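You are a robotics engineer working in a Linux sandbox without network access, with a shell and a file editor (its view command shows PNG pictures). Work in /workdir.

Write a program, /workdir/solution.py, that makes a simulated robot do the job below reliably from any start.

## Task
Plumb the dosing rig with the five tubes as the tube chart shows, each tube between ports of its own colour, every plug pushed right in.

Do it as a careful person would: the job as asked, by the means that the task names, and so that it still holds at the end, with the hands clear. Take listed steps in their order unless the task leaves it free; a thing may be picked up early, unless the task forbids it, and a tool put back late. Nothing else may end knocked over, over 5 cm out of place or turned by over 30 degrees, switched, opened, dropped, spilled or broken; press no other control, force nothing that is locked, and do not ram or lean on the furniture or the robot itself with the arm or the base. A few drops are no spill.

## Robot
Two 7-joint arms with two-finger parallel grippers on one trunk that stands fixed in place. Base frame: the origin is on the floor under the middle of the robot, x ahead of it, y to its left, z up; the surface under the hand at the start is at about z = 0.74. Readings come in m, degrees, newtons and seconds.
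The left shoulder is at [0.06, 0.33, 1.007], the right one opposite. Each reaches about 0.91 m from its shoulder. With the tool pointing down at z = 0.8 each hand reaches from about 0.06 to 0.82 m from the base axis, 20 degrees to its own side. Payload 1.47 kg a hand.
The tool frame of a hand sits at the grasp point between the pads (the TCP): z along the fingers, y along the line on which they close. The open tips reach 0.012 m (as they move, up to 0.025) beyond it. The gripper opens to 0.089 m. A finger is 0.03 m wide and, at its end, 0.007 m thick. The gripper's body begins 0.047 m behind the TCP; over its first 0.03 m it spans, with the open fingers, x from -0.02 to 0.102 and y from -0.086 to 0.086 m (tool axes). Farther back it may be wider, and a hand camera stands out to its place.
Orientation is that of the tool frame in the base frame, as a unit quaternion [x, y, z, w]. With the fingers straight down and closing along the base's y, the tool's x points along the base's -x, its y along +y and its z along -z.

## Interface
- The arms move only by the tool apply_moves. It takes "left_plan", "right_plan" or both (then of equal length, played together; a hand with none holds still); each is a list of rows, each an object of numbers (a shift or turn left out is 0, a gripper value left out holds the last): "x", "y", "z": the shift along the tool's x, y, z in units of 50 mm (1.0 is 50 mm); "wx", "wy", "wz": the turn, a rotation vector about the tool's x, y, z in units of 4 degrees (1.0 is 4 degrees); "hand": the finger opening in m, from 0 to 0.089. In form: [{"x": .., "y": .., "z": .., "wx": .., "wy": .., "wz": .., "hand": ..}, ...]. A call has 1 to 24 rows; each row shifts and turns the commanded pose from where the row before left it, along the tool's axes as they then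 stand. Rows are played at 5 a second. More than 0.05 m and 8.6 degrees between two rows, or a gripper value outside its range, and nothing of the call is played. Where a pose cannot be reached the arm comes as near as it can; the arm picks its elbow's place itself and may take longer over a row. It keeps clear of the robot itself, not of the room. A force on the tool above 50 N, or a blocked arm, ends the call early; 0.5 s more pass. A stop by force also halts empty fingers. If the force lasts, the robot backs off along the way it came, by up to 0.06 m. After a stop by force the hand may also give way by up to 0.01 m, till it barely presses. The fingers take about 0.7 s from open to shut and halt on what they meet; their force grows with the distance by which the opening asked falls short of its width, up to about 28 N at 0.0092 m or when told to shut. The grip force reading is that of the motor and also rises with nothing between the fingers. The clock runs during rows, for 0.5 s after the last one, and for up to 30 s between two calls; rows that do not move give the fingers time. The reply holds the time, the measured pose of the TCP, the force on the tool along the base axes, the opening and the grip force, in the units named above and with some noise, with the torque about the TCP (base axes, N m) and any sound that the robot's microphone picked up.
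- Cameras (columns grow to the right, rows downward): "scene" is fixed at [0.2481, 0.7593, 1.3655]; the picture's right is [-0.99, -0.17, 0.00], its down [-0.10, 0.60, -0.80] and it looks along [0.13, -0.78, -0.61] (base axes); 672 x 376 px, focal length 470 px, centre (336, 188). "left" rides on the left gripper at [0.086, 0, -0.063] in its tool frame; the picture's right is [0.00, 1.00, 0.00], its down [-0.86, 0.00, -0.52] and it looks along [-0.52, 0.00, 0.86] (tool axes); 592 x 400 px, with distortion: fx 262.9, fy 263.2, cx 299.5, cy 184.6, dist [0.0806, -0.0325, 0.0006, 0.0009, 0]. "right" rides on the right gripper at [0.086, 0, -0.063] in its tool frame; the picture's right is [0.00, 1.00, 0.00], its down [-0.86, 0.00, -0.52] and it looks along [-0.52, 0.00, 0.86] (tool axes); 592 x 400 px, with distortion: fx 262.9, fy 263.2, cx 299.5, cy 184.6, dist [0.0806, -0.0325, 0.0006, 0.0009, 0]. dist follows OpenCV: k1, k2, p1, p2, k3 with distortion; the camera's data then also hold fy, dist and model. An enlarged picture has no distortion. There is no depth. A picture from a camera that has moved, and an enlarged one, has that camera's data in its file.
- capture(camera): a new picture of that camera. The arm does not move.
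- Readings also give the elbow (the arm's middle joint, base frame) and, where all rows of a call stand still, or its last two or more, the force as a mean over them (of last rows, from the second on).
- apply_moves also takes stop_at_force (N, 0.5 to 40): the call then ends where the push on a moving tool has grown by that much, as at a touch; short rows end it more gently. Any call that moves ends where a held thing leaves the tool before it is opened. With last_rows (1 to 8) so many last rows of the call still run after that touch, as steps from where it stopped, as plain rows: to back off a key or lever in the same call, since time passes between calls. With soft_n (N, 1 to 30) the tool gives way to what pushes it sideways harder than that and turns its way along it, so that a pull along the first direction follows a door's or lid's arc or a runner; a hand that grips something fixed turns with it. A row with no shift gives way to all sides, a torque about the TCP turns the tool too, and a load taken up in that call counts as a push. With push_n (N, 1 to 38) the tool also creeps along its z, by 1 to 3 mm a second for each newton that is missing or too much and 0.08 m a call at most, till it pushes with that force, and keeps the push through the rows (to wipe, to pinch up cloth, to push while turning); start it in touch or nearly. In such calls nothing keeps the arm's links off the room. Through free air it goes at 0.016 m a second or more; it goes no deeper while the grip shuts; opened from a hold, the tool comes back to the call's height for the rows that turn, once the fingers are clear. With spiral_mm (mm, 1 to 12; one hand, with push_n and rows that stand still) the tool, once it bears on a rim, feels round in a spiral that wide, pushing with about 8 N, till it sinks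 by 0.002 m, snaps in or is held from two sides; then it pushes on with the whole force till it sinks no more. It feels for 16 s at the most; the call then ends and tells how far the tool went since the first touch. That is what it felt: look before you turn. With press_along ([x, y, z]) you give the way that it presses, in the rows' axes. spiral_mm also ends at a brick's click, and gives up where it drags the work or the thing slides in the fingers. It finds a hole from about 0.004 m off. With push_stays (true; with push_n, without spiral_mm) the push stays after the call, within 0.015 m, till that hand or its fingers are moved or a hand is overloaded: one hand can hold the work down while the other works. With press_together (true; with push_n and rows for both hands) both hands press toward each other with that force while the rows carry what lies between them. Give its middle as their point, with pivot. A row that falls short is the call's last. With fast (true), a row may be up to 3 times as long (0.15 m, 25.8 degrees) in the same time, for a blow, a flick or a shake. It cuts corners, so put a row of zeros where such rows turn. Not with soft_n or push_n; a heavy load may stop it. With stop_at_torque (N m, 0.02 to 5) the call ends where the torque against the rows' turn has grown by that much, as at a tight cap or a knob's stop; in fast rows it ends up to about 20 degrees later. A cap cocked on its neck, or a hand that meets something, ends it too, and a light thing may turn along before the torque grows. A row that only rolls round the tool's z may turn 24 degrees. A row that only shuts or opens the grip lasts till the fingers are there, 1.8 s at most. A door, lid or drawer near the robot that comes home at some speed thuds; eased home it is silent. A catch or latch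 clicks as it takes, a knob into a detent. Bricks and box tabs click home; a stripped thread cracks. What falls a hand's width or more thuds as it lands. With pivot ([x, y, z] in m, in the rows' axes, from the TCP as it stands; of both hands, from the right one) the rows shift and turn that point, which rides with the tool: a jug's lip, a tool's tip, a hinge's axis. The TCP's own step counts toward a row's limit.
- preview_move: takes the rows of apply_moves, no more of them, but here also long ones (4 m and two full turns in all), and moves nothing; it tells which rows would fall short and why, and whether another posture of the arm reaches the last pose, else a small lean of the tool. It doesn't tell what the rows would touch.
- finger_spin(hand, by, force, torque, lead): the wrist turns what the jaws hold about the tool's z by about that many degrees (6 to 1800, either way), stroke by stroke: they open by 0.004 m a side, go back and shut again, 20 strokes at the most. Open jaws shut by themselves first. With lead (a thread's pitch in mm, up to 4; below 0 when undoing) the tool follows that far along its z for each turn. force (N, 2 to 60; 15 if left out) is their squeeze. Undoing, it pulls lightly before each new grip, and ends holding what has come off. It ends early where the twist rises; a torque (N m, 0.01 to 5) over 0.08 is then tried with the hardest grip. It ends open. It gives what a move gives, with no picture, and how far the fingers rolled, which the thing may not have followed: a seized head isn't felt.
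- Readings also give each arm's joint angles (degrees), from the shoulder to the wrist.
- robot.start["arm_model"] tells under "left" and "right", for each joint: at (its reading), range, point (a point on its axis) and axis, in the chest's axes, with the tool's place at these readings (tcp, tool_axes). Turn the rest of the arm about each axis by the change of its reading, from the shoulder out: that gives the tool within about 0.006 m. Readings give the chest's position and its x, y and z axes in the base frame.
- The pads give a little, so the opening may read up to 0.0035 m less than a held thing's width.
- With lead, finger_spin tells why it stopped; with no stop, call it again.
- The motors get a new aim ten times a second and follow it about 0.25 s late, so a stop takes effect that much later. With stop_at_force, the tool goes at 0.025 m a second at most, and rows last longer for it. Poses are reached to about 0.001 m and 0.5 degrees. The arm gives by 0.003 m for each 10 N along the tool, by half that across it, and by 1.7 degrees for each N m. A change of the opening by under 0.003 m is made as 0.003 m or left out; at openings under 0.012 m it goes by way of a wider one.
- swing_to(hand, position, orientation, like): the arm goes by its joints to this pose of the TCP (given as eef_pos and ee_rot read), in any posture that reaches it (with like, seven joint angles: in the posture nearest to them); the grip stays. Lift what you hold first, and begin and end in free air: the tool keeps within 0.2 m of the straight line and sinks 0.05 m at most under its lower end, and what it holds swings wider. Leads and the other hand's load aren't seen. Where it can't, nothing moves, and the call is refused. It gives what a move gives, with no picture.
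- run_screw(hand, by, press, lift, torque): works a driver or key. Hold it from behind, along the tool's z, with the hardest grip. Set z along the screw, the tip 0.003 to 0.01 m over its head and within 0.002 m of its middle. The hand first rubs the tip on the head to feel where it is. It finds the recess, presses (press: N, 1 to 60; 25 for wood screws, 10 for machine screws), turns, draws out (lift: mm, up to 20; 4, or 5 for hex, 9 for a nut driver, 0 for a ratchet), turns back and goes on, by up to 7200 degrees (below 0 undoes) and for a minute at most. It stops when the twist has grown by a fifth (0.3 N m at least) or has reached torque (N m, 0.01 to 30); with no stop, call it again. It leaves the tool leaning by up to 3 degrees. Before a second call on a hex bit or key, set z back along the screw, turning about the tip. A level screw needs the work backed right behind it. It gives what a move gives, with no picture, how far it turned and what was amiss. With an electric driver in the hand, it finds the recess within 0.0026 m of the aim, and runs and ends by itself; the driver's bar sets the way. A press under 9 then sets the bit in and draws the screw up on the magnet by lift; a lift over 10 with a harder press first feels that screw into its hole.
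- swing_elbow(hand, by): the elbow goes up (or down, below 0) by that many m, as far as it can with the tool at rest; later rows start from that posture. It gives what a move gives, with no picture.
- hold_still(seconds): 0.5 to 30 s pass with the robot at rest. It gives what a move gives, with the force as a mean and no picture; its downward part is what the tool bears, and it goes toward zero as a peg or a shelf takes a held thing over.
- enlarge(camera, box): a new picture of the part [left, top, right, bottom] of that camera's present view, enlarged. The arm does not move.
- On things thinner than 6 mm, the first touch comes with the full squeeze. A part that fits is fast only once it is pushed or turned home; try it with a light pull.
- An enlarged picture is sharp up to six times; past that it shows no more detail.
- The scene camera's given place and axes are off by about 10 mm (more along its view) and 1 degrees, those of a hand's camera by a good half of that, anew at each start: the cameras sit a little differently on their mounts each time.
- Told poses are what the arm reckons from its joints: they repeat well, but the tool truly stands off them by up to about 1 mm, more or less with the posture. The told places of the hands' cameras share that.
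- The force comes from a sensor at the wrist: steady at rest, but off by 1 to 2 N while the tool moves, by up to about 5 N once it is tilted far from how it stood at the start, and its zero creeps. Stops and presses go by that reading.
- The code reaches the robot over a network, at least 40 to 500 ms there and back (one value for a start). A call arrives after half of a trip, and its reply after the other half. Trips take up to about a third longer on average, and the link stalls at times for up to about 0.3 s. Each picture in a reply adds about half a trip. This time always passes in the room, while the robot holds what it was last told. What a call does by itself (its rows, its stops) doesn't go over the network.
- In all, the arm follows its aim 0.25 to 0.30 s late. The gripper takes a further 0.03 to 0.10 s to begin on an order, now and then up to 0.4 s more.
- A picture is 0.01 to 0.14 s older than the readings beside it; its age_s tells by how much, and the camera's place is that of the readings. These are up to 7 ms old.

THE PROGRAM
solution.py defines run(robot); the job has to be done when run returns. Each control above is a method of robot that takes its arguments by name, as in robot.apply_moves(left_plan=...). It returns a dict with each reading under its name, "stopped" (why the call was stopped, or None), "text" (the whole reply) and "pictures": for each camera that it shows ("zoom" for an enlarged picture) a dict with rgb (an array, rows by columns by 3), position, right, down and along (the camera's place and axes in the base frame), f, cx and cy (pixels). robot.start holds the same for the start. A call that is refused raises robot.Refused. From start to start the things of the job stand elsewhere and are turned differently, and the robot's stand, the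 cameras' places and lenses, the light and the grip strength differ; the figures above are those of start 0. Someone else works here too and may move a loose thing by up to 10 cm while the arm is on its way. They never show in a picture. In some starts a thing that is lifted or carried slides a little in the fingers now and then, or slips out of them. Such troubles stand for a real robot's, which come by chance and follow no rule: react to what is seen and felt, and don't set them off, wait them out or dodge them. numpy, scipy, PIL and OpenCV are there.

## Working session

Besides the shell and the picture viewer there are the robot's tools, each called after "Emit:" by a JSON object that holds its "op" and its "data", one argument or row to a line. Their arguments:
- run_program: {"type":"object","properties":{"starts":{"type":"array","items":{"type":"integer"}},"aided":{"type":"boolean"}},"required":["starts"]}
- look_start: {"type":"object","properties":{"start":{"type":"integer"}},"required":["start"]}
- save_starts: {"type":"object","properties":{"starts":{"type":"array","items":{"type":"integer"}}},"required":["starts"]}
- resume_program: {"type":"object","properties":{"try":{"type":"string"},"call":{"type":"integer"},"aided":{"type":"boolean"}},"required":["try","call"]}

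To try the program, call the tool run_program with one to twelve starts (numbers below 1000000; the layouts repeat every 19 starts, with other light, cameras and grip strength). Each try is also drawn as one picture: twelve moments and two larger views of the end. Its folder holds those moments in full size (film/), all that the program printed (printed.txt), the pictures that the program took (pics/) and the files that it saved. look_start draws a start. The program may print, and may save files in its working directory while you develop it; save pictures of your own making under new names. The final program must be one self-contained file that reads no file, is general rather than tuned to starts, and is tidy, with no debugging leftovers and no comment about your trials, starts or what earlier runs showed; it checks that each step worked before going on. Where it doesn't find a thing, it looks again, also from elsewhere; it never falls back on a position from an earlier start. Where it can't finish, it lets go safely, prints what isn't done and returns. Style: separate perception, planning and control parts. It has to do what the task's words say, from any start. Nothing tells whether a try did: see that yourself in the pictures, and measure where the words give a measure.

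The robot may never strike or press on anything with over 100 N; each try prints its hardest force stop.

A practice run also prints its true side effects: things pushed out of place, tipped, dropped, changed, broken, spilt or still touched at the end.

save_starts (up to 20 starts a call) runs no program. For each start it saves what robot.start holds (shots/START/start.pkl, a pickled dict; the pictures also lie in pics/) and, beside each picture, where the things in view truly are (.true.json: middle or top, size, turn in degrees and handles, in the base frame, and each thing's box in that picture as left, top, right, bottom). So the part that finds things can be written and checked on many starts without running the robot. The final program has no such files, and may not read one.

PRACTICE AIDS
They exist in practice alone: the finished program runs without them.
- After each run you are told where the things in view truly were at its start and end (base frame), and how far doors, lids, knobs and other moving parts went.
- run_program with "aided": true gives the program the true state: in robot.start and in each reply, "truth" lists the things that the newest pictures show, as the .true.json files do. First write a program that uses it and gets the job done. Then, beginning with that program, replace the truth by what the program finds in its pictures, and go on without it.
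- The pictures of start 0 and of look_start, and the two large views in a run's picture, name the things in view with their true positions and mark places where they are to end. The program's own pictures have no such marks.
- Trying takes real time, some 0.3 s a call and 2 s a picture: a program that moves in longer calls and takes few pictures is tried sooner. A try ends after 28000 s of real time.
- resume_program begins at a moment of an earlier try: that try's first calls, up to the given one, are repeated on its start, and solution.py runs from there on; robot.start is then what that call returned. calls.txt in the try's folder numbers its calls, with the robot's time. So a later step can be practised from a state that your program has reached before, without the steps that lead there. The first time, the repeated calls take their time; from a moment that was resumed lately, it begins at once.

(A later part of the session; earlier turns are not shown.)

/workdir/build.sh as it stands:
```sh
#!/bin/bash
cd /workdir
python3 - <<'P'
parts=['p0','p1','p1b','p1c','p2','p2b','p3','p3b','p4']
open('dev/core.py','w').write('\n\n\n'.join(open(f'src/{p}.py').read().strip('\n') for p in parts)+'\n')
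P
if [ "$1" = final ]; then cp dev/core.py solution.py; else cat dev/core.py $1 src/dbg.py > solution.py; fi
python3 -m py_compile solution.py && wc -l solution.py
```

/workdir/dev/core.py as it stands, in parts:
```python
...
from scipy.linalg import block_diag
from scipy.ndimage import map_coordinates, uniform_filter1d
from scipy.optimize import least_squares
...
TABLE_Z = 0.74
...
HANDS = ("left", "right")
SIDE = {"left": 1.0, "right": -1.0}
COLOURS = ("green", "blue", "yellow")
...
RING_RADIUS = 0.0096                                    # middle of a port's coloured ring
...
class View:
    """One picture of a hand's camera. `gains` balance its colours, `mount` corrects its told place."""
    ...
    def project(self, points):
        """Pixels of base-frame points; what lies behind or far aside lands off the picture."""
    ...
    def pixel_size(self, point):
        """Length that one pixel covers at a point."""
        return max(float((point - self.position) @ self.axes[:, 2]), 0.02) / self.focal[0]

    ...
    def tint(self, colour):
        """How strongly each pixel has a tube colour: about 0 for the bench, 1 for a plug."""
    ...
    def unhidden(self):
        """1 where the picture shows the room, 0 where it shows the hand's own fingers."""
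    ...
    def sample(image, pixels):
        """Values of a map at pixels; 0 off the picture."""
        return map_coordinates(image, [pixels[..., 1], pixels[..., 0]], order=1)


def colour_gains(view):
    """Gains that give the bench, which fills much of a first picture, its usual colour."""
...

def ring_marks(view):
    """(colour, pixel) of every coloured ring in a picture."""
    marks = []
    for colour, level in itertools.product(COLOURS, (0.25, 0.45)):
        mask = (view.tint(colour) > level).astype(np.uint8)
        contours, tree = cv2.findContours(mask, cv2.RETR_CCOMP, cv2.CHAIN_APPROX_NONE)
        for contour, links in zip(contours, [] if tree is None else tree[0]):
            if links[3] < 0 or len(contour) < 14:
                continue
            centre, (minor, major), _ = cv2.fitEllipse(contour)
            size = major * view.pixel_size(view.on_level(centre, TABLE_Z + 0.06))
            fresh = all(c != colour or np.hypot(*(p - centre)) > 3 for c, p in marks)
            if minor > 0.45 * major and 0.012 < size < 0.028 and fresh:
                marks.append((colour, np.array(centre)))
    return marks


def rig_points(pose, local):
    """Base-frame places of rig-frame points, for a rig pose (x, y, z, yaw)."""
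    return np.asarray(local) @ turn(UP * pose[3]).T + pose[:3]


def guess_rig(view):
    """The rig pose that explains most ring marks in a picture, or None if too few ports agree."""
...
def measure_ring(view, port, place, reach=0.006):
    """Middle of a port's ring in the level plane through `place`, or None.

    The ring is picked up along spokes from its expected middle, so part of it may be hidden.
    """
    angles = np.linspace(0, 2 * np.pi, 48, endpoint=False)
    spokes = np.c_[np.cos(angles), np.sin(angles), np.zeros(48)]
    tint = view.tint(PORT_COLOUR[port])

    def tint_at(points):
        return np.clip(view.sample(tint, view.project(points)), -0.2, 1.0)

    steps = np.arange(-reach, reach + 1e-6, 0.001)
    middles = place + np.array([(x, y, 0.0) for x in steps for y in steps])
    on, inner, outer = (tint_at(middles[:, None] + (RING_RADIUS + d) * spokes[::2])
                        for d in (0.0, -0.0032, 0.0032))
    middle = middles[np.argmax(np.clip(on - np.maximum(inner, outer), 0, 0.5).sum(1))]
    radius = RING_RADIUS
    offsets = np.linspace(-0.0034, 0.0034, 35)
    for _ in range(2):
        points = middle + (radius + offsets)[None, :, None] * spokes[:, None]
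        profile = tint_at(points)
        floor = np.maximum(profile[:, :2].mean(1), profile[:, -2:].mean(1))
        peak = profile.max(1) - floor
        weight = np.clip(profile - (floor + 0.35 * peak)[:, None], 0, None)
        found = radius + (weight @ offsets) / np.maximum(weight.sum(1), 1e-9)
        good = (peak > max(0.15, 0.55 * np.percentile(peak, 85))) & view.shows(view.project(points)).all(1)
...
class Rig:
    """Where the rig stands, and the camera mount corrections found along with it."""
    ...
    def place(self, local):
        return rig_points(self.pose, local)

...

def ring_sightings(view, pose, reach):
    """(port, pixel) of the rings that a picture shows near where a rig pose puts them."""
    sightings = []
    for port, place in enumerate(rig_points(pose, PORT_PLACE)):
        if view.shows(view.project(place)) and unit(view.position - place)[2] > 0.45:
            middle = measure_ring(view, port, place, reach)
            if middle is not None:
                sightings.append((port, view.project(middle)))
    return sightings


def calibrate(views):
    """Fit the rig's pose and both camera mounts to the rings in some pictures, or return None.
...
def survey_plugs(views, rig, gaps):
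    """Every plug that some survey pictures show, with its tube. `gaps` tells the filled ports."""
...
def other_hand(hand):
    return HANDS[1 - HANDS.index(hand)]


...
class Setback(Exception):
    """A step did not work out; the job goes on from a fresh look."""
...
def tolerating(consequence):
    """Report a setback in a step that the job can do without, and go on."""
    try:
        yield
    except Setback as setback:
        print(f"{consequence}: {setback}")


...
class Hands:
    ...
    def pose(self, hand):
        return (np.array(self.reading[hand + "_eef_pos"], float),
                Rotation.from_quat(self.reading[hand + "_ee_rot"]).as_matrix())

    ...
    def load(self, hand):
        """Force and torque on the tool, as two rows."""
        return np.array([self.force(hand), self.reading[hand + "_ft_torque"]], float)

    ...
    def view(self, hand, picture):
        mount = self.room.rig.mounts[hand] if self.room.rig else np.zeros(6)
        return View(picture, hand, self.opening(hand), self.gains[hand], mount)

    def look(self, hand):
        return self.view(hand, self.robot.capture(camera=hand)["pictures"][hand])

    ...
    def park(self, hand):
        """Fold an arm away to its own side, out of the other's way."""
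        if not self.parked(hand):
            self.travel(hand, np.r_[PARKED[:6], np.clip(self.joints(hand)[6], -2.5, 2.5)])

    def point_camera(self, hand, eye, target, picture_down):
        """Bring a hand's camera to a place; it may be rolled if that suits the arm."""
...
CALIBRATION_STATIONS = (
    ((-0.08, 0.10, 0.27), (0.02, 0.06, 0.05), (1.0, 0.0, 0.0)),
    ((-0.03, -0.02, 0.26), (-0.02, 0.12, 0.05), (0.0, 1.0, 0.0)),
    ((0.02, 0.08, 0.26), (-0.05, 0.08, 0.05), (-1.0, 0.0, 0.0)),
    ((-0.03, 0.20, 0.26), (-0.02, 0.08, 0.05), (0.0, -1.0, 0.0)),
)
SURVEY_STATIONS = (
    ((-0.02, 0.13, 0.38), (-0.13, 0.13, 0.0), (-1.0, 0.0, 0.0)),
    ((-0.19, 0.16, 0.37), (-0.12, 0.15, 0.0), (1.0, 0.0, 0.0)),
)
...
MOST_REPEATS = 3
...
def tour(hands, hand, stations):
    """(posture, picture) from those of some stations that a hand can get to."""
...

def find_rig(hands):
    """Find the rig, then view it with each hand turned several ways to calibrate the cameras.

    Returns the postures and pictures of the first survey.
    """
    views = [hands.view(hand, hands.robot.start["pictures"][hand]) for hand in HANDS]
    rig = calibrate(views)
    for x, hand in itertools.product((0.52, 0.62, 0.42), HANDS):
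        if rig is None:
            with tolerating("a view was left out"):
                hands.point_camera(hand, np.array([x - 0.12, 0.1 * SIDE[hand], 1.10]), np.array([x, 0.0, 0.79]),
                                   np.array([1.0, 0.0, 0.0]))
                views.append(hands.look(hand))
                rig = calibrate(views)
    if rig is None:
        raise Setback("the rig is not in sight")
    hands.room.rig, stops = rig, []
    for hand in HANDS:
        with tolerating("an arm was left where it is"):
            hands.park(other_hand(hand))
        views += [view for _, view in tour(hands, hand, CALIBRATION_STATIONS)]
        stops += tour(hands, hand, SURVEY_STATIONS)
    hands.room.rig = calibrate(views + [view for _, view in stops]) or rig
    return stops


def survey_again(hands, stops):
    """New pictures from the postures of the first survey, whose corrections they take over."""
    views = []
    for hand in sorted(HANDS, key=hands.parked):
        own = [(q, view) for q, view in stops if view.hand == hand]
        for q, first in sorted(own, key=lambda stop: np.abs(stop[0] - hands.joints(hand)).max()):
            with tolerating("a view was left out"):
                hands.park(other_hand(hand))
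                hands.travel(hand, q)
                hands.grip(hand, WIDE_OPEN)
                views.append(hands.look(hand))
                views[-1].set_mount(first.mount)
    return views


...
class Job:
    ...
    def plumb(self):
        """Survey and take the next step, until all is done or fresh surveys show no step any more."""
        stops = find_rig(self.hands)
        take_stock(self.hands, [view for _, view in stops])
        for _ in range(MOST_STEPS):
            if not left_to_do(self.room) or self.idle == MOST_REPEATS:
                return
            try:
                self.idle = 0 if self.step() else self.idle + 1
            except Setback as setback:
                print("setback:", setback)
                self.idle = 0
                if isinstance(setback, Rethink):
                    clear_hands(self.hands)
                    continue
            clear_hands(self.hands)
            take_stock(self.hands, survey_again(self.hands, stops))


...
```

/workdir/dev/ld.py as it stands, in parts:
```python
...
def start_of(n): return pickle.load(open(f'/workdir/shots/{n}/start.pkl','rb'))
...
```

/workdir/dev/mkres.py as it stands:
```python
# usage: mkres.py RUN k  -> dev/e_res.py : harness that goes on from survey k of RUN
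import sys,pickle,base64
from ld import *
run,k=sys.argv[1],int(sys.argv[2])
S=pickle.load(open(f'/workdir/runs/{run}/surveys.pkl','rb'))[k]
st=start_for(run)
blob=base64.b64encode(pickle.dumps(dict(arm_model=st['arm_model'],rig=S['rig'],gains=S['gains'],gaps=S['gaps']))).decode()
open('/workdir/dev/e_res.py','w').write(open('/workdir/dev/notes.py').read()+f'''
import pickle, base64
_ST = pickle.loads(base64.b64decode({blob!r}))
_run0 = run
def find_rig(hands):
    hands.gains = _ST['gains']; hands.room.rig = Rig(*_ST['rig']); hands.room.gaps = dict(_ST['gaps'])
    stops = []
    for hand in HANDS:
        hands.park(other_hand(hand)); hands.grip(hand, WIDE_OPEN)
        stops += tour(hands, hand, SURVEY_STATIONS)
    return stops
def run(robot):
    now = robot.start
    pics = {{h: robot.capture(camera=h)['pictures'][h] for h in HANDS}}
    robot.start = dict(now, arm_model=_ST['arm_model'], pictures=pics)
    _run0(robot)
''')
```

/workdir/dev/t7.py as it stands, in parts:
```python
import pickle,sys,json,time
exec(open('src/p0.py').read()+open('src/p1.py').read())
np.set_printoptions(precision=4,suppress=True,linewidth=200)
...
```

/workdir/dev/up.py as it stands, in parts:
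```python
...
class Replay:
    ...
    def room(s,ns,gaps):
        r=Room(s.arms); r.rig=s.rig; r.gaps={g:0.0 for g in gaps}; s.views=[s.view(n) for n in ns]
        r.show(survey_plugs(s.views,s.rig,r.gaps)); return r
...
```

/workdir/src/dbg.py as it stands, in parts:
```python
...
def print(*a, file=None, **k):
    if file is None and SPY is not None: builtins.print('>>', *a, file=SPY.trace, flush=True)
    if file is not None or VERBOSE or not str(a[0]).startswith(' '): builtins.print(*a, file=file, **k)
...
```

Emit:
{"op": "save_starts", "data": {
  "starts": [7079,7080,7081,7082,7083,7084,7085,7086,7087,7088,7089,7090,7091,7092,7093,7094,7095,7096,7097,7098]
}}

```text
shots/7079: start.pkl, pics/000_scene.true.json, pics/000_right.true.json, pics/000_left.true.json
shots/7080: start.pkl, pics/000_scene.true.json, pics/000_right.true.json, pics/000_left.true.json
shots/7081: start.pkl, pics/000_scene.true.json, pics/000_right.true.json, pics/000_left.true.json
shots/7082: start.pkl, pics/000_scene.true.json, pics/000_right.true.json, pics/000_left.true.json
shots/7083: start.pkl, pics/000_scene.true.json, pics/000_right.true.json, pics/000_left.true.json
shots/7084: start.pkl, pics/000_scene.true.json, pics/000_right.true.json, pics/000_left.true.json
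shots/7085: start.pkl, pics/000_scene.true.json, pics/000_right.true.json, pics/000_left.true.json
shots/7086: start.pkl, pics/000_scene.true.json, pics/000_right.true.json, pics/000_left.true.json
shots/7087: start.pkl, pics/000_scene.true.json, pics/000_right.true.json, pics/000_left.true.json
shots/7088: start.pkl, pics/000_scene.true.json, pics/000_right.true.json, pics/000_left.true.json
shots/7089: start.pkl, pics/000_scene.true.json, pics/000_right.true.json, pics/000_left.true.json
shots/7090: start.pkl, pics/000_scene.true.json, pics/000_right.true.json, pics/000_left.true.json
shots/7091: start.pkl, pics/000_scene.true.json, pics/000_right.true.json, pics/000_left.true.json
shots/7092: start.pkl, pics/000_scene.true.json, pics/000_right.true.json, pics/000_left.true.json
shots/7093: start.pkl, pics/000_scene.true.json, pics/000_right.true.json, pics/000_left.true.json
shots/7094: start.pkl, pics/000_scene.true.json, pics/000_right.true.json, pics/000_left.true.json
shots/7095: start.pkl, pics/000_scene.true.json, pics/000_right.true.json, pics/000_left.true.json
shots/7096: start.pkl, pics/000_scene.true.json, pics/000_right.true.json, pics/000_left.true.json
shots/7097: start.pkl, pics/000_scene.true.json, pics/000_right.true.json, pics/000_left.true.json
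shots/7098: start.pkl, pics/000_scene.true.json, pics/000_right.true.json, pics/000_left.true.json
```

```bash
cd /workdir && cat shots/7000/pics/000_left.json; echo; head -c 1200 shots/7000/pics/000_left.true.json; echo; grep -n "def view\|def look\|def zoom\|gains" solution.py; sed -n '/^class Hands/,/def pose/p' solution.py
```

```text
{"position": [0.4482, 0.328, 1.0895], "right": [-0.0053, 1.0, -0.005], "down": [0.8565, 0.0071, 0.516], "along": [0.516, -0.0016, -0.8565], "f": 262.9, "cx": 299.5, "cy": 184.6, "fy": 263.2, "dist": [0.0806, -0.0325, 0.0006, 0.0009, 0], "model": "radial", "age_s": 0.05}
{"time_s": 0.0, "things": [{"name": "green tube", "centre": [0.279, 0.134, 0.743], "corners": [[0.269, -0.001, 0.747], [0.269, -0.001, 0.747], [0.29, 0.268, 0.747], [0.29, 0.268, 0.747]], "top_z": 0.747}, {"name": "green tube plug", "centre": [0.291, 0.29, 0.747], "size": [0.015, 0.015, 0.048], "yaw": 174.0, "tilt": 90, "foot_top_z": [0.739, 0.755]}, {"name": "green tube plug", "centre": [0.267, -0.023, 0.747], "size": [0.015, 0.015, 0.048], "yaw": -3.0, "tilt": 90, "foot_top_z": [0.739, 0.755]}, {"name": "blue tube", "centre": [0.372, -0.01, 0.743], "corners": [[0.308, 0.109, 0.747], [0.428, -0.133, 0.747], [0.428, -0.133, 0.747], [0.308, 0.109, 0.747]], "top_z": 0.747}, {"name": "blue tube plug", "centre": [0.296, 0.127, 0.747], "size": [0.015, 0.015, 0.048], "yaw": 33.0, "tilt": 90, "foot_top_z": [0.739, 0.756]}, {"name": "blue tube plug", "centre": [0.436, -0.153, 0.747], "size": [0.015, 0.015, 0.048], "yaw": -159.0, "tilt": 90, "foot_top_z": [0.739, 0.756]}, {"name": "green tube", "centre": [0.359, 0.036, 0.748], "corners": [[0.307, -0.088, 0.747], [0.307, -0.088, 0.747], [0.403, 0.164, 0.747], [0.403, 0.164, 0.747]], "top_z": 0.749}, {"name": "green tube plug", "centre":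 [0.4
152:    """One picture of a hand's camera. `gains` balance its colours, `mount` corrects its told place."""
154:    def __init__(self, picture, hand, opening, gains=1.0, mount=np.zeros(6)):
157:        self.gains = np.float32(gains)
212:            r, g, b = np.moveaxis(cv2.GaussianBlur(self.rgb * self.gains, (0, 0), 0.6), -1, 0)
246:def colour_gains(view):
1657:        self.gains = dict.fromkeys(HANDS, 1.0)
1658:        self.gains = {hand: colour_gains(self.view(hand, robot.start["pictures"][hand])) for hand in HANDS}
1689:    def view(self, hand, picture):
1691:        return View(picture, hand, self.opening(hand), self.gains[hand], mount)
1693:    def look(self, hand):
1696:    def zoom(self, hand, point, reach):
2154:def look_at_ports(hands, hand, ports, middle, offset):
class Hands:
    """The robot's two arms and their cameras, with the latest readings."""

    def __init__(self, robot):
        self.robot = robot
        self.reading = robot.start
        self.arms = {hand: Arm(robot.start, hand) for hand in HANDS}
        self.room = Room(self.arms)
        self.gains = dict.fromkeys(HANDS, 1.0)
        self.gains = {hand: colour_gains(self.view(hand, robot.start["pictures"][hand])) for hand in HANDS}

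    def call(self, name, **arguments):
        try:
            self.reading = getattr(self.robot, name)(**arguments)
        except self.robot.Refused as refusal:
            raise Refusal(f"{name} refused: {refusal}") from None
        if any(words in (self.reading["stopped"] or "") for words in ("was blocked", "passed its limit")):
            raise Setback(self.reading["stopped"])
        return self.reading

    def pose(self, hand):
```

```bash
cd /workdir/dev && cat > t61.py <<'P'
from ld import *
import core,sys
from scipy.ndimage import maximum_filter
def new_marks(view,level=0.03,gap=0.0048,step=0.0012):
    x,y=np.meshgrid(np.arange(0.25,0.85,step),np.arange(-0.55,0.55,step),indexing='ij')
    pixels=view.project(np.stack([x,y,np.full_like(x,TABLE_Z+0.06)],-1))
    angles=np.linspace(0,2*np.pi,12,endpoint=False)
    spokes=np.c_[np.cos(angles),np.sin(angles)]
    marks=[]
    for colour in COLOURS:
        top=np.clip(view.sample(view.tint(colour),pixels),-0.2,1.0)
        rise=[]
        for spoke in spokes:
            on,inner,outer=(np.roll(top,np.rint(-spoke*(RING_RADIUS+d)/step).astype(int),(0,1)) for d in (0,-gap,gap))
            rise.append(np.clip(on-np.maximum(inner,outer),-0.3,0.15))
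        strength=np.mean(rise,0)
        peaks=(strength==maximum_filter(strength,15))&(strength>level)
        marks+=[(colour,p,s) for p,s in zip(pixels[peaks],strength[peaks])]
    return marks
if __name__=='__main__':
    run=sys.argv[1]
    P={}
    for f in sorted(glob.glob(f'/workdir/runs/{run}/pics/*.png'))[:12]:
        n,cam=os.path.basename(f)[:-4].split('_')
        if cam not in HANDS: continue
        p=json.load(open(f[:-4]+'.json')); p['rgb']=cv2.imread(f)[:,:,::-1].copy(); P[int(n),cam]=p
    gains={h:colour_gains(View(P[0,h],h,0.0887)) for h in HANDS}
    for k,p in P.items():
        v=View(p,k[1],0.0887,gains[k[1]])
        t=time.time(); m=new_marks(v,0.0); t=time.time()-t
        m.sort(key=lambda a:-a[2])
        core.ring_marks=lambda v:[(c,x) for c,x,s in m if s>0.03]
        g=guess_rig(v)
        print(k,'%.2fs'%t,len(m),' '.join('%s%.2f'%(c[0],s) for c,x,s in m[:22]),g, None if g is None else len(ring_sightings(v,g,0.008)))
P
python3 t61.py 036_start1012; python3 t61.py 036_start2000
```

```text
(0, 'left') 0.40s 3368 g0.14 y0.14 g0.13 y0.13 b0.13 g0.13 b0.13 g0.11 b0.09 g0.06 g0.05 y0.05 y0.05 y0.05 b0.05 y0.05 g0.05 b0.04 y0.04 g0.04 b0.04 b0.04 [ 0.608   0.0511  0.74   -0.0175] 0
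(0, 'right') 0.35s 3109 y0.15 y0.14 g0.14 b0.13 b0.13 b0.12 g0.10 b0.09 g0.08 y0.06 b0.06 y0.06 g0.06 g0.05 y0.05 y0.05 g0.05 b0.05 g0.04 g0.04 g0.04 g0.04 [0.6144 0.0438 0.74   0.    ] 0
(2, 'left') 0.32s 3008 g0.15 b0.15 b0.15 b0.15 g0.15 b0.14 y0.14 g0.12 y0.12 b0.10 b0.07 g0.06 b0.06 y0.05 g0.05 b0.05 b0.05 g0.05 b0.05 g0.05 g0.05 b0.05 [0.6146 0.0383 0.74   0.    ] 3
(6, 'right') 0.37s 2425 g0.15 b0.15 y0.15 y0.15 b0.15 g0.14 g0.14 b0.14 g0.11 b0.11 g0.05 y0.05 b0.05 b0.05 y0.05 g0.05 g0.05 g0.04 b0.04 y0.04 g0.04 b0.04 [0.6226 0.0539 0.74   0.    ] 4
(11, 'left') 0.37s 2869 g0.15 g0.15 g0.15 g0.15 g0.15 g0.15 g0.15 g0.15 g0.15 g0.15 g0.15 b0.15 b0.15 b0.15 y0.15 g0.14 y0.14 b0.12 b0.09 y0.06 b0.05 g0.05 [0.6151 0.0421 0.74   0.    ] 6
(18, 'right') 0.31s 2351 g0.15 g0.15 g0.15 g0.15 b0.15 b0.15 b0.15 b0.15 b0.15 y0.15 y0.15 y0.15 y0.15 y0.15 y0.15 g0.15 b0.14 g0.13 y0.08 g0.05 y0.05 g0.05 [0.6216 0.052  0.74   0.    ] 8
(20, 'left') 0.36s 3747 g0.15 b0.14 g0.13 b0.12 b0.09 g0.07 g0.06 b0.06 y0.06 y0.06 b0.05 g0.05 g0.05 b0.05 g0.05 g0.04 g0.04 y0.04 y0.04 g0.04 g0.04 g0.04 [0.6055 0.0478 0.74   0.    ] 1
(24, 'right') 0.37s 2858 y0.15 g0.14 b0.13 g0.13 b0.12 g0.12 b0.11 g0.07 y0.06 y0.06 y0.06 g0.06 b0.06 g0.05 y0.05 b0.05 g0.05 b0.04 g0.04 b0.04 b0.04 g0.04 [0.6164 0.0517 0.74   0.    ] 1
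(0, 'left') 0.25s 3038 g0.15 g0.15 g0.15 g0.15 g0.15 g0.15 g0.15 g0.15 g0.15 g0.15 b0.15 y0.15 b0.15 b0.15 b0.14 g0.10 g0.06 y0.06 y0.05 y0.05 b0.05 g0.05 [0.6236 0.0331 0.74   0.    ] 8
(0, 'right') 0.24s 3795 g0.14 y0.13 g0.13 g0.13 b0.12 b0.12 g0.11 b0.07 y0.06 g0.05 y0.05 g0.05 g0.05 g0.05 b0.05 g0.04 y0.04 b0.04 g0.04 g0.04 y0.04 y0.04 [0.6278 0.0507 0.74   0.    ] 0
(2, 'left') 0.23s 2765 g0.15 g0.15 g0.15 g0.15 g0.15 g0.15 g0.15 g0.15 g0.15 g0.15 g0.15 g0.15 g0.15 b0.15 b0.15 b0.15 b0.15 b0.15 b0.15 b0.15 b0.15 b0.15 [0.6384 0.0358 0.74   0.    ] 8
(6, 'left') 0.20s 1576 g0.15 g0.15 g0.15 g0.15 g0.15 g0.15 g0.15 g0.15 g0.15 g0.15 g0.15 g0.15 g0.15 g0.15 g0.15 g0.15 g0.15 g0.15 g0.15 g0.15 g0.15 g0.15 [0.6288 0.0342 0.74   0.    ] 9
(8, 'left') 0.21s 2240 g0.15 g0.15 g0.15 g0.15 g0.15 g0.15 g0.15 g0.15 g0.15 g0.15 g0.15 g0.15 g0.15 g0.15 g0.15 g0.15 g0.15 g0.15 b0.15 b0.15 b0.15 b0.15 [0.6387 0.0399 0.74   0.    ] 5
(11, 'left') 0.19s 1512 g0.15 g0.15 g0.15 g0.15 g0.15 g0.15 g0.15 g0.15 g0.15 g0.15 g0.15 g0.15 g0.15 g0.15 g0.15 g0.15 g0.15 g0.15 g0.15 g0.15 b0.15 b0.15 [0.6341 0.0537 0.74   0.    ] 8
(13, 'left') 0.20s 2250 g0.15 g0.15 g0.15 g0.15 g0.15 g0.15 g0.15 g0.15 g0.15 g0.15 g0.15 g0.15 g0.15 g0.15 g0.15 g0.15 g0.15 g0.15 b0.15 b0.15 b0.15 b0.15 [0.6198 0.0498 0.74   0.    ] 8
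(16, 'left') 0.21s 2827 g0.15 g0.15 g0.15 g0.15 g0.15 g0.15 g0.15 g0.15 g0.15 g0.15 g0.15 g0.15 g0.15 g0.15 g0.15 g0.15 g0.15 g0.15 g0.15 g0.15 g0.15 g0.15 [0.6356 0.052  0.74   0.    ] 9
(18, 'left') 0.24s 2619 g0.15 g0.15 g0.15 g0.15 g0.15 g0.15 g0.15 g0.15 g0.15 g0.15 g0.15 g0.15 g0.15 g0.15 g0.15 g0.15 g0.15 g0.15 g0.15 g0.15 g0.15 g0.15 [0.6313 0.0316 0.74   0.    ] 9
(22, 'right') 0.20s 1676 g0.15 g0.15 g0.15 g0.15 g0.15 g0.15 g0.15 g0.15 g0.15 g0.15 g0.15 g0.15 b0.15 b0.15 b0.15 b0.15 b0.15 b0.15 b0.15 b0.15 b0.15 b0.15 [0.6292 0.0495 0.74   0.0175] 9
(25, 'right') 0.21s 2407 g0.15 b0.15 b0.15 b0.15 b0.15 b0.15 y0.15 y0.13 g0.09 g0.09 g0.09 g0.09 g0.09 g0.09 b0.09 b0.08 g0.08 b0.06 y0.06 b0.05 g0.05 b0.05 [0.6297 0.0415 0.74   0.0175] 5
```

```bash
cd /workdir && python3 - <<'P'
s=open('src/p1.py').read()
a=s.index('def ring_marks(view):'); b=s.index('def rig_points(')
s=s[:a]+'''def ring_marks(view):
    """(colour, pixel) of the coloured rings in a picture: places that a tint of a port's size runs round."""
    step, aside = 0.0012, 0.0048
    x, y = np.meshgrid(np.arange(0.25, 0.85, step), np.arange(-0.55, 0.55, step), indexing="ij")
    pixels = view.project(np.stack([x, y, np.full_like(x, TABLE_Z + 0.06)], -1))
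    marks = []
    for colour in COLOURS:
        from_above = np.clip(view.sample(view.tint(colour), pixels), -0.2, 1.0)
        strength = np.zeros_like(from_above)
        for spoke in spokes_round(12)[:, :2]:
            on, inner, outer = (np.roll(from_above, np.int32(np.rint(-spoke * (RING_RADIUS + d) / step)), (0, 1))
                                for d in (0.0, -aside, aside))
            strength += np.tanh((on - np.maximum(inner, outer)) / 0.15) / 12
        peaks = (strength > 0.35) & (strength == maximum_filter(strength, 15))
        marks += [(colour, pixel) for pixel in pixels[peaks]]
    return marks


'''+s[b:]
s=s.replace('''def ring_marks(view):''','''def spokes_round(count):
    """Level unit vectors, evenly spread."""
    angles = np.linspace(0, 2 * np.pi, count, endpoint=False)
    return np.c_[np.cos(angles), np.sin(angles), np.zeros(count)]


def ring_marks(view):''')
s=s.replace('''    angles = np.linspace(0, 2 * np.pi, 48, endpoint=False)
    spokes = np.c_[np.cos(angles), np.sin(angles), np.zeros(48)]
    tint = view''','''    spokes = spokes_round(48)
    aside = np.clip(3.5 * view.pixel_size(place), 0.0034, 0.005)       # a ring blurs wider in a distant picture
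    tint = view''')
s=s.replace('''    on, inner, outer = (tint_at(middles[:, None] + (RING_RADIUS + d) * spokes[::2])
                        for d in (0.0, -0.0032, 0.0032))''','''    on, inner, outer = (tint_at(middles[:, None] + (RING_RADIUS + d) * spokes[::2]) for d in (0.0, -aside, aside))''')
s=s.replace("offsets = np.linspace(-0.0034, 0.0034, 35)","offsets = np.linspace(-aside, aside, 35)")
open('src/p1.py','w').write(s)
s=open('src/p0.py').read()
s=s.replace("import map_coordinates, uniform_filter1d","import map_coordinates, maximum_filter, uniform_filter1d")
open('src/p0.py','w').write(s)
P
git diff --stat 2>/dev/null; diff old/src_036/p1.py src/p1.py | head -90; ./build.sh final; cp old/solution_036.py dev/core36.py
cd dev; cat > t62.py <<'P'
from ld import *
import core,core36
from multiprocessing import Pool
def snap(g): return np.array([0.478+0.05*np.round((g[0]-0.478)/0.05),-0.005+0.05*np.round((g[1]+0.005)/0.05)])
def one(n):
    st=start_of(n); out=[]
    for m in (core36,core):
        V=[m.View(st['pictures'][h],h,0.0887) for h in HANDS]
        V=[m.View(st['pictures'][h],h,0.0887,m.colour_gains(v)) for h,v in zip(HANDS,V)]
        G=[m.guess_rig(v) for v in V]
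        S=[None if g is None else len(m.ring_sightings(v,g,0.008)) for v,g in zip(V,G)]
        out.append((G,S))
    return n,out
if __name__=='__main__':
    N=sorted(int(x) for x in os.listdir('/workdir/shots'))
    R=Pool(2).map(one,N); pickle.dump(R,open('/tmp/t62.pkl','wb'))
    T={}
    for n,o in R:
        for g in o[1][0]:
            if g is not None: T.setdefault(n%19,[]).append(g)
    T={k:snap(np.median(v,0)) for k,v in T.items()}; pickle.dump(T,open('/workdir/dev/rigs.pkl','wb')); print(T)
    for i,name in enumerate(('old','new')):
        E=np.array([[*(g[:2]-T[n%19]),g[3]] for n,o in R for g in o[i][0] if g is not None])
        print(name,'pictures with a guess',len(E),'of',2*len(R),'starts with none',[n for n,o in R if all(g is None for g in o[i][0])],'max err',np.abs(E).max(0),'sd',E.std(0))
        print('  sightings',np.bincount([s for n,o in R for s in o[i][1] if s is not None]))
P
OMP_NUM_THREADS=1 python3 t62.py
```

```text
119a120,125
> def spokes_round(count):
>     """Level unit vectors, evenly spread."""
>     angles = np.linspace(0, 2 * np.pi, count, endpoint=False)
>     return np.c_[np.cos(angles), np.sin(angles), np.zeros(count)]
> 
> 
121c127,130
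<     """(colour, pixel) of every coloured ring in a picture."""
---
>     """(colour, pixel) of the coloured rings in a picture: places that a tint of a port's size runs round."""
>     step, aside = 0.0012, 0.0048
>     x, y = np.meshgrid(np.arange(0.25, 0.85, step), np.arange(-0.55, 0.55, step), indexing="ij")
>     pixels = view.project(np.stack([x, y, np.full_like(x, TABLE_Z + 0.06)], -1))
123,133c132,140
<     for colour, level in itertools.product(COLOURS, (0.25, 0.45)):
<         mask = (view.tint(colour) > level).astype(np.uint8)
<         contours, tree = cv2.findContours(mask, cv2.RETR_CCOMP, cv2.CHAIN_APPROX_NONE)
<         for contour, links in zip(contours, [] if tree is None else tree[0]):
<             if links[3] < 0 or len(contour) < 14:
<                 continue
<             centre, (minor, major), _ = cv2.fitEllipse(contour)
<             size = major * view.pixel_size(view.on_level(centre, TABLE_Z + 0.06))
<             fresh = all(c != colour or np.hypot(*(p - centre)) > 3 for c, p in marks)
<             if minor > 0.45 * major and 0.012 < size < 0.028 and fresh:
<                 marks.append((colour, np.array(centre)))
---
>     for colour in COLOURS:
>         from_above = np.clip(view.sample(view.tint(colour), pixels), -0.2, 1.0)
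>         strength = np.zeros_like(from_above)
>         for spoke in spokes_round(12)[:, :2]:
>             on, inner, outer = (np.roll(from_above, np.int32(np.rint(-spoke * (RING_RADIUS + d) / step)), (0, 1))
>                                 for d in (0.0, -aside, aside))
>             strength += np.tanh((on - np.maximum(inner, outer)) / 0.15) / 12
>         peaks = (strength > 0.35) & (strength == maximum_filter(strength, 15))
>         marks += [(colour, pixel) for pixel in pixels[peaks]]
168,169c175,176
<     angles = np.linspace(0, 2 * np.pi, 48, endpoint=False)
<     spokes = np.c_[np.cos(angles), np.sin(angles), np.zeros(48)]
---
>     spokes = spokes_round(48)
>     aside = np.clip(3.5 * view.pixel_size(place), 0.0034, 0.005)       # a ring blurs wider in a distant picture
177,178c184
<     on, inner, outer = (tint_at(middles[:, None] + (RING_RADIUS + d) * spokes[::2])
<                         for d in (0.0, -0.0032, 0.0032))
---
>     on, inner, outer = (tint_at(middles[:, None] + (RING_RADIUS + d) * spokes[::2]) for d in (0.0, -aside, aside))
181c187
<     offsets = np.linspace(-0.0034, 0.0034, 35)
---
>     offsets = np.linspace(-aside, aside, 35)
2273 solution.py
{0: array([0.478, 0.095]), 1: array([ 0.528, -0.055]), 2: array([0.478, 0.095]), 3: array([0.628, 0.045]), 4: array([0.478, 0.095]), 5: array([0.628, 0.045]), 6: array([ 0.478, -0.055]), 7: array([ 0.578, -0.005]), 8: array([0.528, 0.045]), 9: array([0.628, 0.095]), 10: array([0.578, 0.095]), 11: array([0.628, 0.095]), 12: array([0.478, 0.145]), 13: array([0.578, 0.095]), 14: array([ 0.528, -0.005]), 15: array([0.528, 0.045]), 16: array([ 0.528, -0.005]), 17: array([ 0.478, -0.005]), 18: array([ 0.528, -0.005])}
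old pictures with a guess 82 of 238 starts with none [1, 3, 5, 7, 9, 10, 17, 1012, 7000, 7001, 7003, 7005, 7014, 7016, 7020, 7026, 7027, 7028, 7031, 7033, 7035, 7037, 7039, 7040, 7042, 7044, 7045, 7046, 7051, 7054, 7056, 7058, 7060, 7062, 7067, 7070, 7071, 7072, 7073, 7077, 7078, 7079, 7083, 7084, 7086, 7087, 7090, 7092, 7094, 7096, 7097, 7098] max err [0.0141 0.0171 0.0175] sd [0.0049 0.0063 0.0076]
  sightings [ 0  0  0  0  0  0  2  9 39 32]
new pictures with a guess 227 of 238 starts with none [] max err [0.0184 0.0197 0.0175] sd [0.0056 0.0062 0.0085]
  sightings [  5   6   2   3   4   7   9  15  45 121  10]
```

```bash
cd /workdir && python3 - <<'P'
s=open('src/p1.py').read()
s=s.replace('''def ring_sightings(view, pose, reach):''','''def rough_rig(views):
    """The rig as some pictures show it from the cameras' told places, or None."""
    known = [guess for guess in map(guess_rig, views) if guess is not None]
    return Rig(np.median(known, axis=0), dict.fromkeys(HANDS, np.zeros(6))) if known else None


def ring_sightings(view, pose, reach):''')
open('src/p1.py','w').write(s)
s=open('src/p4.py').read()
a=s.index('def find_rig(hands):'); b=s.index('def survey_again(')
s=s[:a]+'''def find_rig(hands):
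    """The rough place of the rig: from the first pictures, else from further ones along the bench."""
    rig = rough_rig([hands.view(hand, hands.robot.start["pictures"][hand]) for hand in HANDS])
    for height, x, hand in itertools.product((1.10, 1.04), (0.52, 0.62, 0.42), HANDS):
        if rig is None:
            with tolerating("a view was left out"):
                hands.point_camera(hand, np.array([x - 0.12, 0.1 * SIDE[hand], height]), np.array([x, 0.0, 0.79]),
                                   np.array([1.0, 0.0, 0.0]))
                rig = rough_rig([hands.look(hand)])
    if rig is None:
        raise Setback("the rig is not in sight")
    return rig


def first_survey(hands):
    """View the rig with each hand turned several ways, which calibrates the cameras, and survey the bench.

    Returns the postures and pictures of the survey.
    """
    hands.room.rig = find_rig(hands)
    for _ in range(MOST_REPEATS):
        views, stops = [], []
        for hand in HANDS:
            with tolerating("an arm was left where it is"):
                hands.park(other_hand(hand))
            views += [view for _, view in tour(hands, hand, CALIBRATION_STATIONS)]
            stops += tour(hands, hand, SURVEY_STATIONS)
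        rough, rig = rough_rig(views), calibrate(views + [view for _, view in stops])
        hands.room.rig = rig or rough or hands.room.rig
        if rig is not None:
            return stops
    raise Setback("the ports do not show well enough to calibrate the cameras")


'''+s[b:]
s=s.replace("stops = find_rig(self.hands)","stops = first_survey(self.hands)")
open('src/p4.py','w').write(s)
P
grep -n "find_rig" src/*.py dev/notes.py dev/e_res.py dev/mkres.py; ./build.sh final
cd dev; cat > t63.py <<'P'
from ld import *
import core,core36
from multiprocessing import Pool
T=pickle.load(open('/workdir/dev/rigs.pkl','rb'))
def one(run):
    P={}
    for f in sorted(glob.glob(f'/workdir/runs/{run}/pics/*.png'))[:30]:
        n,cam=os.path.basename(f)[:-4].split('_')
        if cam=='zoom': break
        if cam not in HANDS: continue
        p=json.load(open(f[:-4]+'.json')); p['rgb']=cv2.imread(f)[:,:,::-1].copy(); P[int(n),cam]=p
    keys=sorted(P); n=int(run.split('start')[1])
    # the first calibration station is the first low camera
    k0=next((i for i,k in enumerate(keys) if P[k]['position'][2]<1.03),None)
    if k0 is None: return None
    out=[]
    for m,ks in ((core36,keys[:k0+12]),(core,keys[:2]+keys[k0:k0+12]),(core,keys[k0:k0+12])):
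        gains={h:m.colour_gains(m.View(P[0,h],h,0.0887)) for h in HANDS}
        V=[m.View(P[k],k[1],0.0887,gains[k[1]]) for k in ks]
        t=time.time(); r=m.calibrate(V); t=time.time()-t
        ns=sum(len(m.ring_sightings(v,r.pose,0.003)) for v in V)
        # error of lying plugs against the true start places
        tr=np.array([x['centre'] for f in glob.glob(f'/workdir/shots/{n%19}/pics/*.true.json') for x in json.load(open(f))['things'] if x['name'].endswith('plug')])
        sv=[v for v in V[-12:] if v.told_position[2]>1.06]
        pl=m.survey_plugs(sv,r,{})
        e=[np.sort(np.linalg.norm(tr-p.centre,axis=1))[0] for p in pl]
        ev=[ (p.centre-tr[np.argmin(np.linalg.norm(tr-p.centre,axis=1))]) for p in pl]
        out.append((r.pose[:2]-T[n%19],r.pose[3],ns,t,np.r_[r.mounts['left'],r.mounts['right']],len(pl),np.median(e),np.median(ev,0)))
    return run,out
if __name__=='__main__':
    runs=[os.path.basename(r) for r in sorted(glob.glob('/workdir/runs/03[56]_*'))]
    R=[r for r in Pool(2).map(one,runs) if r]
    for run,o in R:
        print(run,' | '.join('%s n%d %dp e%.1f'%((x[0]*1000).round(1),x[2],x[5],x[6]*1000) for x in o),'dm %.1f %.1f'%(np.abs(o[0][4]-o[1][4]).max()*1000,np.abs(o[0][4]-o[2][4]).max()*1000),'%.1fs'%o[2][3])
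    for i in range(3): print(np.array([o[i][0] for _,o in R]).std(0)*1000,np.mean([o[i][6] for _,o in R])*1000,np.array([o[i][7] for _,o in R]).std(0)*1000)
P
OMP_NUM_THREADS=1 timeout 560 python3 t63.py
```

```text
src/p4.py:41:def find_rig(hands):
src/p4.py:60:    hands.room.rig = find_rig(hands)
dev/e_res.py:32:def find_rig(hands):
dev/mkres.py:12:def find_rig(hands):
2281 solution.py
035_start1000 [0.8 0. ] n106 10p e3.3 | [0.8 0. ] n111 10p e3.2 | [ 0.9 -0. ] n93 10p e3.3 dm 0.2 0.3 4.1s
035_start1001 [-0.8  0.9] n126 10p e3.2 | [-0.8  0.8] n111 10p e3.3 | [-0.7  0.9] n95 10p e3.2 dm 0.2 0.4 4.0s
035_start1002 [ 0.5 -0.8] n109 10p e3.5 | [ 0.5 -0.8] n112 10p e3.5 | [ 0.5 -0.8] n94 10p e3.5 dm 0.1 0.3 6.3s
035_start1003 [ 0.1 -0.7] n109 10p e2.8 | [ 0.1 -0.7] n112 10p e2.8 | [ 0.1 -0.7] n96 10p e2.9 dm 0.1 0.5 3.9s
035_start1004 [0.2 0.9] n108 10p e2.8 | [0.2 0.9] n111 10p e2.9 | [0.2 0.9] n93 10p e3.0 dm 0.5 0.7 4.0s
035_start1005 [-1.1  0.6] n97 10p e3.1 | [-1.1  0.6] n109 10p e3.1 | [-1.1  0.6] n94 10p e3.0 dm 0.4 0.5 6.1s
035_start1006 [-0.7  0.7] n107 10p e3.5 | [-0.7  0.7] n114 10p e3.4 | [-0.7  0.7] n97 10p e3.4 dm 0.1 0.5 4.1s
035_start1007 [ 0.6 -0.4] n109 10p e3.3 | [ 0.6 -0.4] n111 10p e3.3 | [ 0.6 -0.4] n93 10p e3.3 dm 0.0 0.5 4.0s
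035_start1008 [-0.4 -0.6] n105 10p e3.1 | [-0.4 -0.6] n110 10p e3.1 | [-0.4 -0.6] n92 10p e3.1 dm 0.1 0.5 4.7s
035_start1009 [0.7 0.6] n98 10p e3.4 | [0.7 0.6] n108 10p e3.4 | [0.7 0.6] n90 10p e3.4 dm 0.1 0.2 4.8s
035_start1010 [-0.4  0.6] n118 10p e3.1 | [-0.4  0.6] n114 10p e3.1 | [-0.4  0.6] n96 10p e3.1 dm 0.3 0.8 4.4s
035_start1011 [ 0.8 -0.3] n105 10p e3.2 | [ 0.8 -0.3] n110 10p e3.1 | [ 0.9 -0.3] n93 10p e3.1 dm 0.1 0.4 4.7s
036_start1013 [-0.5 -0.5] n108 10p e3.1 | [-0.5 -0.5] n110 10p e3.1 | [-0.5 -0.6] n93 10p e3.0 dm 0.2 0.3 4.0s
036_start1014 [-1.1 -0.3] n120 10p e3.5 | [-1.1 -0.3] n112 10p e3.5 | [-1.1 -0.3] n96 10p e3.5 dm 0.5 0.7 4.3s
036_start1015 [ 0.8 -0.1] n111 10p e3.3 | [ 0.8 -0.1] n113 10p e3.3 | [ 0.8 -0.1] n95 10p e3.3 dm 0.6 0.5 5.1s
036_start1016 [-0.1 -0.4] n122 10p e3.2 | [-0.  -0.4] n112 10p e3.2 | [-0.  -0.4] n97 10p e3.2 dm 0.4 0.5 4.0s
036_start1017 [ 0.4 -0.6] n112 10p e3.0 | [ 0.4 -0.6] n114 10p e3.0 | [ 0.4 -0.6] n98 10p e3.0 dm 0.3 0.4 4.0s
036_start1018 [-0.5  1.1] n118 10p e3.2 | [-0.5  1.1] n112 10p e3.2 | [-0.5  1. ] n95 10p e3.2 dm 0.5 0.8 3.8s
036_start2000 [1.1 1.2] n110 10p e3.4 | [1.  1.1] n107 10p e3.5 | [1.1 1.2] n96 10p e3.6 dm 0.6 1.2 3.9s
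036_start3001 [-0.1  1.1] n115 10p e3.3 | [-0.1  1.1] n113 10p e3.3 | [-0.1  1.1] n95 10p e3.3 dm 0.1 0.3 5.8s
036_start4002 [ 0.4 -0.5] n107 10p e3.1 | [ 0.4 -0.5] n109 10p e3.2 | [ 0.5 -0.5] n93 10p e3.1 dm 0.1 0.4 5.6s
036_start5003 [-0.8  0. ] n104 10p e3.1 | [-0.8  0. ] n106 10p e3.2 | [-0.8  0. ] n89 10p e3.1 dm 0.4 0.4 4.1s
036_start6004 [-0.5  0.5] n110 10p e3.1 | [-0.5  0.5] n112 10p e3.2 | [-0.5  0.5] n94 10p e3.2 dm 0.3 0.4 5.2s
[0.6583 0.6482] 3.206378778252878 [0.6903 0.7188 0.218 ]
[0.6469 0.6413] 3.2098252060832237 [0.6758 0.7097 0.2314]
[0.6575 0.6474] 3.206394187118115 [0.6895 0.7341 0.2228]
```

```bash
cd /workdir && python3 - <<'P'
s=open('src/p4.py').read()
a=s.index('def find_rig(hands):'); b=s.index('def survey_again(')
s=s[:a]+'''def search_rig(hands):
    """Look along the bench until the rig shows, and return its rough place."""
    for height, x, hand in itertools.product((1.10, 1.04), (0.52, 0.62, 0.42), HANDS):
        with tolerating("a view was left out"):
            hands.point_camera(hand, np.array([x - 0.12, 0.1 * SIDE[hand], height]), np.array([x, 0.0, 0.79]),
                               np.array([1.0, 0.0, 0.0]))
            rig = rough_rig([hands.look(hand)])
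            if rig is not None:
                return rig
    raise Setback("the rig is not in sight")


def find_rig(hands):
    """Find the rig, then view it with each hand turned several ways to calibrate the cameras.

    Returns the postures and pictures of the first survey.
    """
    views = [hands.view(hand, hands.robot.start["pictures"][hand]) for hand in HANDS]
    hands.room.rig = rough_rig(views) or search_rig(hands)
    for _ in range(MOST_REPEATS):
        stops = []
        for hand in HANDS:
            with tolerating("an arm was left where it is"):
                hands.park(other_hand(hand))
            views += [view for _, view in tour(hands, hand, CALIBRATION_STATIONS)]
            stops += tour(hands, hand, SURVEY_STATIONS)
        rig = calibrate(views + [view for _, view in stops])
        if rig is not None:
            hands.room.rig = rig
            return stops
    raise Setback("the ports do not show well enough to calibrate the cameras")


'''+s[b:]
s=s.replace("stops = first_survey(self.hands)","stops = find_rig(self.hands)")
open('src/p4.py','w').write(s)
P
./build.sh final; cd dev; cat > t64.py <<'P'
from ld import *
from multiprocessing import Pool
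def one(n):
    st=start_of(n); out=[]
    for h in HANDS:
        v=View(st['pictures'][h],h,0.0887); g=colour_gains(v); v=View(st['pictures'][h],h,0.0887,g)
        bench=np.array([(x,y,TABLE_Z) for x in np.arange(0.33,0.45,0.005) for y in np.arange(-0.3,0.3,0.005)])
        p=v.project(bench); p=np.int32(p[v.sample(v.unhidden(),p)>0.99])
        grey=v.rgb.astype(np.float32).mean(2)
        hp=grey-cv2.GaussianBlur(grey,(0,0),2)
        noise=np.median(np.abs(hp[p[:,1],p[:,0]]))*1.48
        bright=np.median(v.rgb[p[:,1],p[:,0]],0)
        # sharpness at the finger outline
        m=v.unhidden(); edge=(cv2.dilate(m,np.ones((13,13)))-cv2.erode(m,np.ones((5,5))))>0; edge[330:]=False
        def grad(s):
            b=cv2.GaussianBlur(grey,(0,0),s); return np.percentile(np.hypot(*np.gradient(b))[edge],97)
        sharp=grad(0.6)/grad(2.5)
        tints=[np.percentile(v.tint(c)[(v.tint(c)>0.5)&(m>0)],80) if ((v.tint(c)>0.5)&(m>0)).sum()>20 else np.nan for c in COLOURS]
        out.append(np.r_[noise,bright[1],sharp,g[0],g[2],tints,bright.max()])
    return np.array(out)
if __name__=='__main__':
    N=sorted(int(x) for x in os.listdir('/workdir/shots'))
    R=np.array(Pool(2).map(one,N)); N=np.array(N)
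    names='noise bright sharp gr gb tg tb ty max'.split()
    for i,nm in enumerate(names):
        lo,hi=np.nanmin(R[:,:,i],1),np.nanmax(R[:,:,i],1)
        print(nm,np.nanpercentile(R[:,:,i],[0,5,50,95,100]).round(2),'low',[(int(N[k]),round(float(lo[k]),2)) for k in np.argsort(lo)[:5]],'high',[(int(N[k]),round(float(hi[k]),2)) for k in np.argsort(-hi)[:5]])
    print(1012,R[list(N).index(1012)].round(2))
    s=R[:,:,2].mean(1); print('softest both',[(int(N[k]),round(float(s[k]),2)) for k in np.argsort(s)[:8]])
    s=(R[:,:,0]/R[:,:,1]).mean(1); print('noisiest both',[(int(N[k]),round(float(s[k]),3)) for k in np.argsort(-s)[:8]])
P
OMP_NUM_THREADS=1 python3 t64.py 2>/dev/null
```

```text
2280 solution.py
noise [0.83 1.05 1.74 2.69 3.01] low [(7014, 0.83), (7056, 0.85), (7000, 0.94), (7039, 0.94), (7063, 0.95)] high [(7016, 3.01), (5, 2.94), (7079, 2.93), (16, 2.9), (4, 2.81)]
bright [ 91.   113.65 138.   177.   217.  ] low [(7012, 91.0), (11, 98.0), (7023, 99.0), (7093, 101.0), (7061, 102.0)] high [(7020, 217.0), (7073, 205.0), (7065, 185.0), (7057, 184.0), (4, 181.0)]
sharp [1.49 1.85 2.33 2.98 4.5 ] low [(7040, 1.49), (7041, 1.65), (7087, 1.67), (7094, 1.71), (7031, 1.74)] high [(7036, 4.5), (7091, 3.57), (7017, 3.34), (7015, 3.12), (7007, 3.09)]
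gr [0.91 0.94 0.99 1.04 1.09] low [(7098, 0.91), (7063, 0.92), (7061, 0.92), (7014, 0.92), (7059, 0.93)] high [(9, 1.09), (7059, 1.07), (18, 1.06), (7009, 1.06), (13, 1.06)]
gb [0.89 0.93 1.   1.07 1.1 ] low [(9, 0.89), (7028, 0.89), (7053, 0.9), (13, 0.92), (7073, 0.92)] high [(7, 1.1), (7082, 1.09), (7098, 1.09), (7005, 1.09), (1, 1.09)]
tg [0.83 0.92 1.01 1.15 1.28] low [(7078, 0.83), (7030, 0.85), (7079, 0.88), (7001, 0.88), (7073, 0.88)] high [(7028, 1.28), (7011, 1.26), (2, 1.21), (7082, 1.21), (7034, 1.21)]
tb [0.9  0.94 1.02 1.12 1.21] low [(7052, 0.9), (7053, 0.91), (7002, 0.92), (7022, 0.92), (5, 0.93)] high [(7028, 1.21), (7011, 1.18), (14, 1.18), (7082, 1.17), (2, 1.15)]
ty [0.54 0.75 0.84 0.98 1.11] low [(7007, 0.54), (7024, 0.7), (7086, 0.71), (7018, 0.72), (7043, 0.72)] high [(7028, 1.11), (7030, 1.08), (2, 1.03), (12, 1.02), (7082, 1.01)]
max [110.   131.65 159.   202.   246.  ] low [(11, 110.0), (7012, 111.0), (7023, 114.0), (2, 116.0), (7093, 118.0)] high [(7020, 246.0), (7073, 224.0), (7059, 214.0), (7085, 212.0), (16, 210.0)]
1012 [[  2.56 140.     2.12   1.     0.97   1.02   0.99   0.84 159.  ]
 [  1.14 161.     2.35   0.97   1.     0.97   1.     0.8  188.  ]]
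softest both [(7041, 1.67), (7033, 1.82), (7070, 1.86), (7034, 1.92), (7042, 1.93), (7062, 1.95), (7040, 1.96), (7087, 1.96)]
noisiest both [(7061, 0.021), (7034, 0.02), (7060, 0.019), (7095, 0.019), (7016, 0.018), (11, 0.018), (7045, 0.018), (7080, 0.017)]
```

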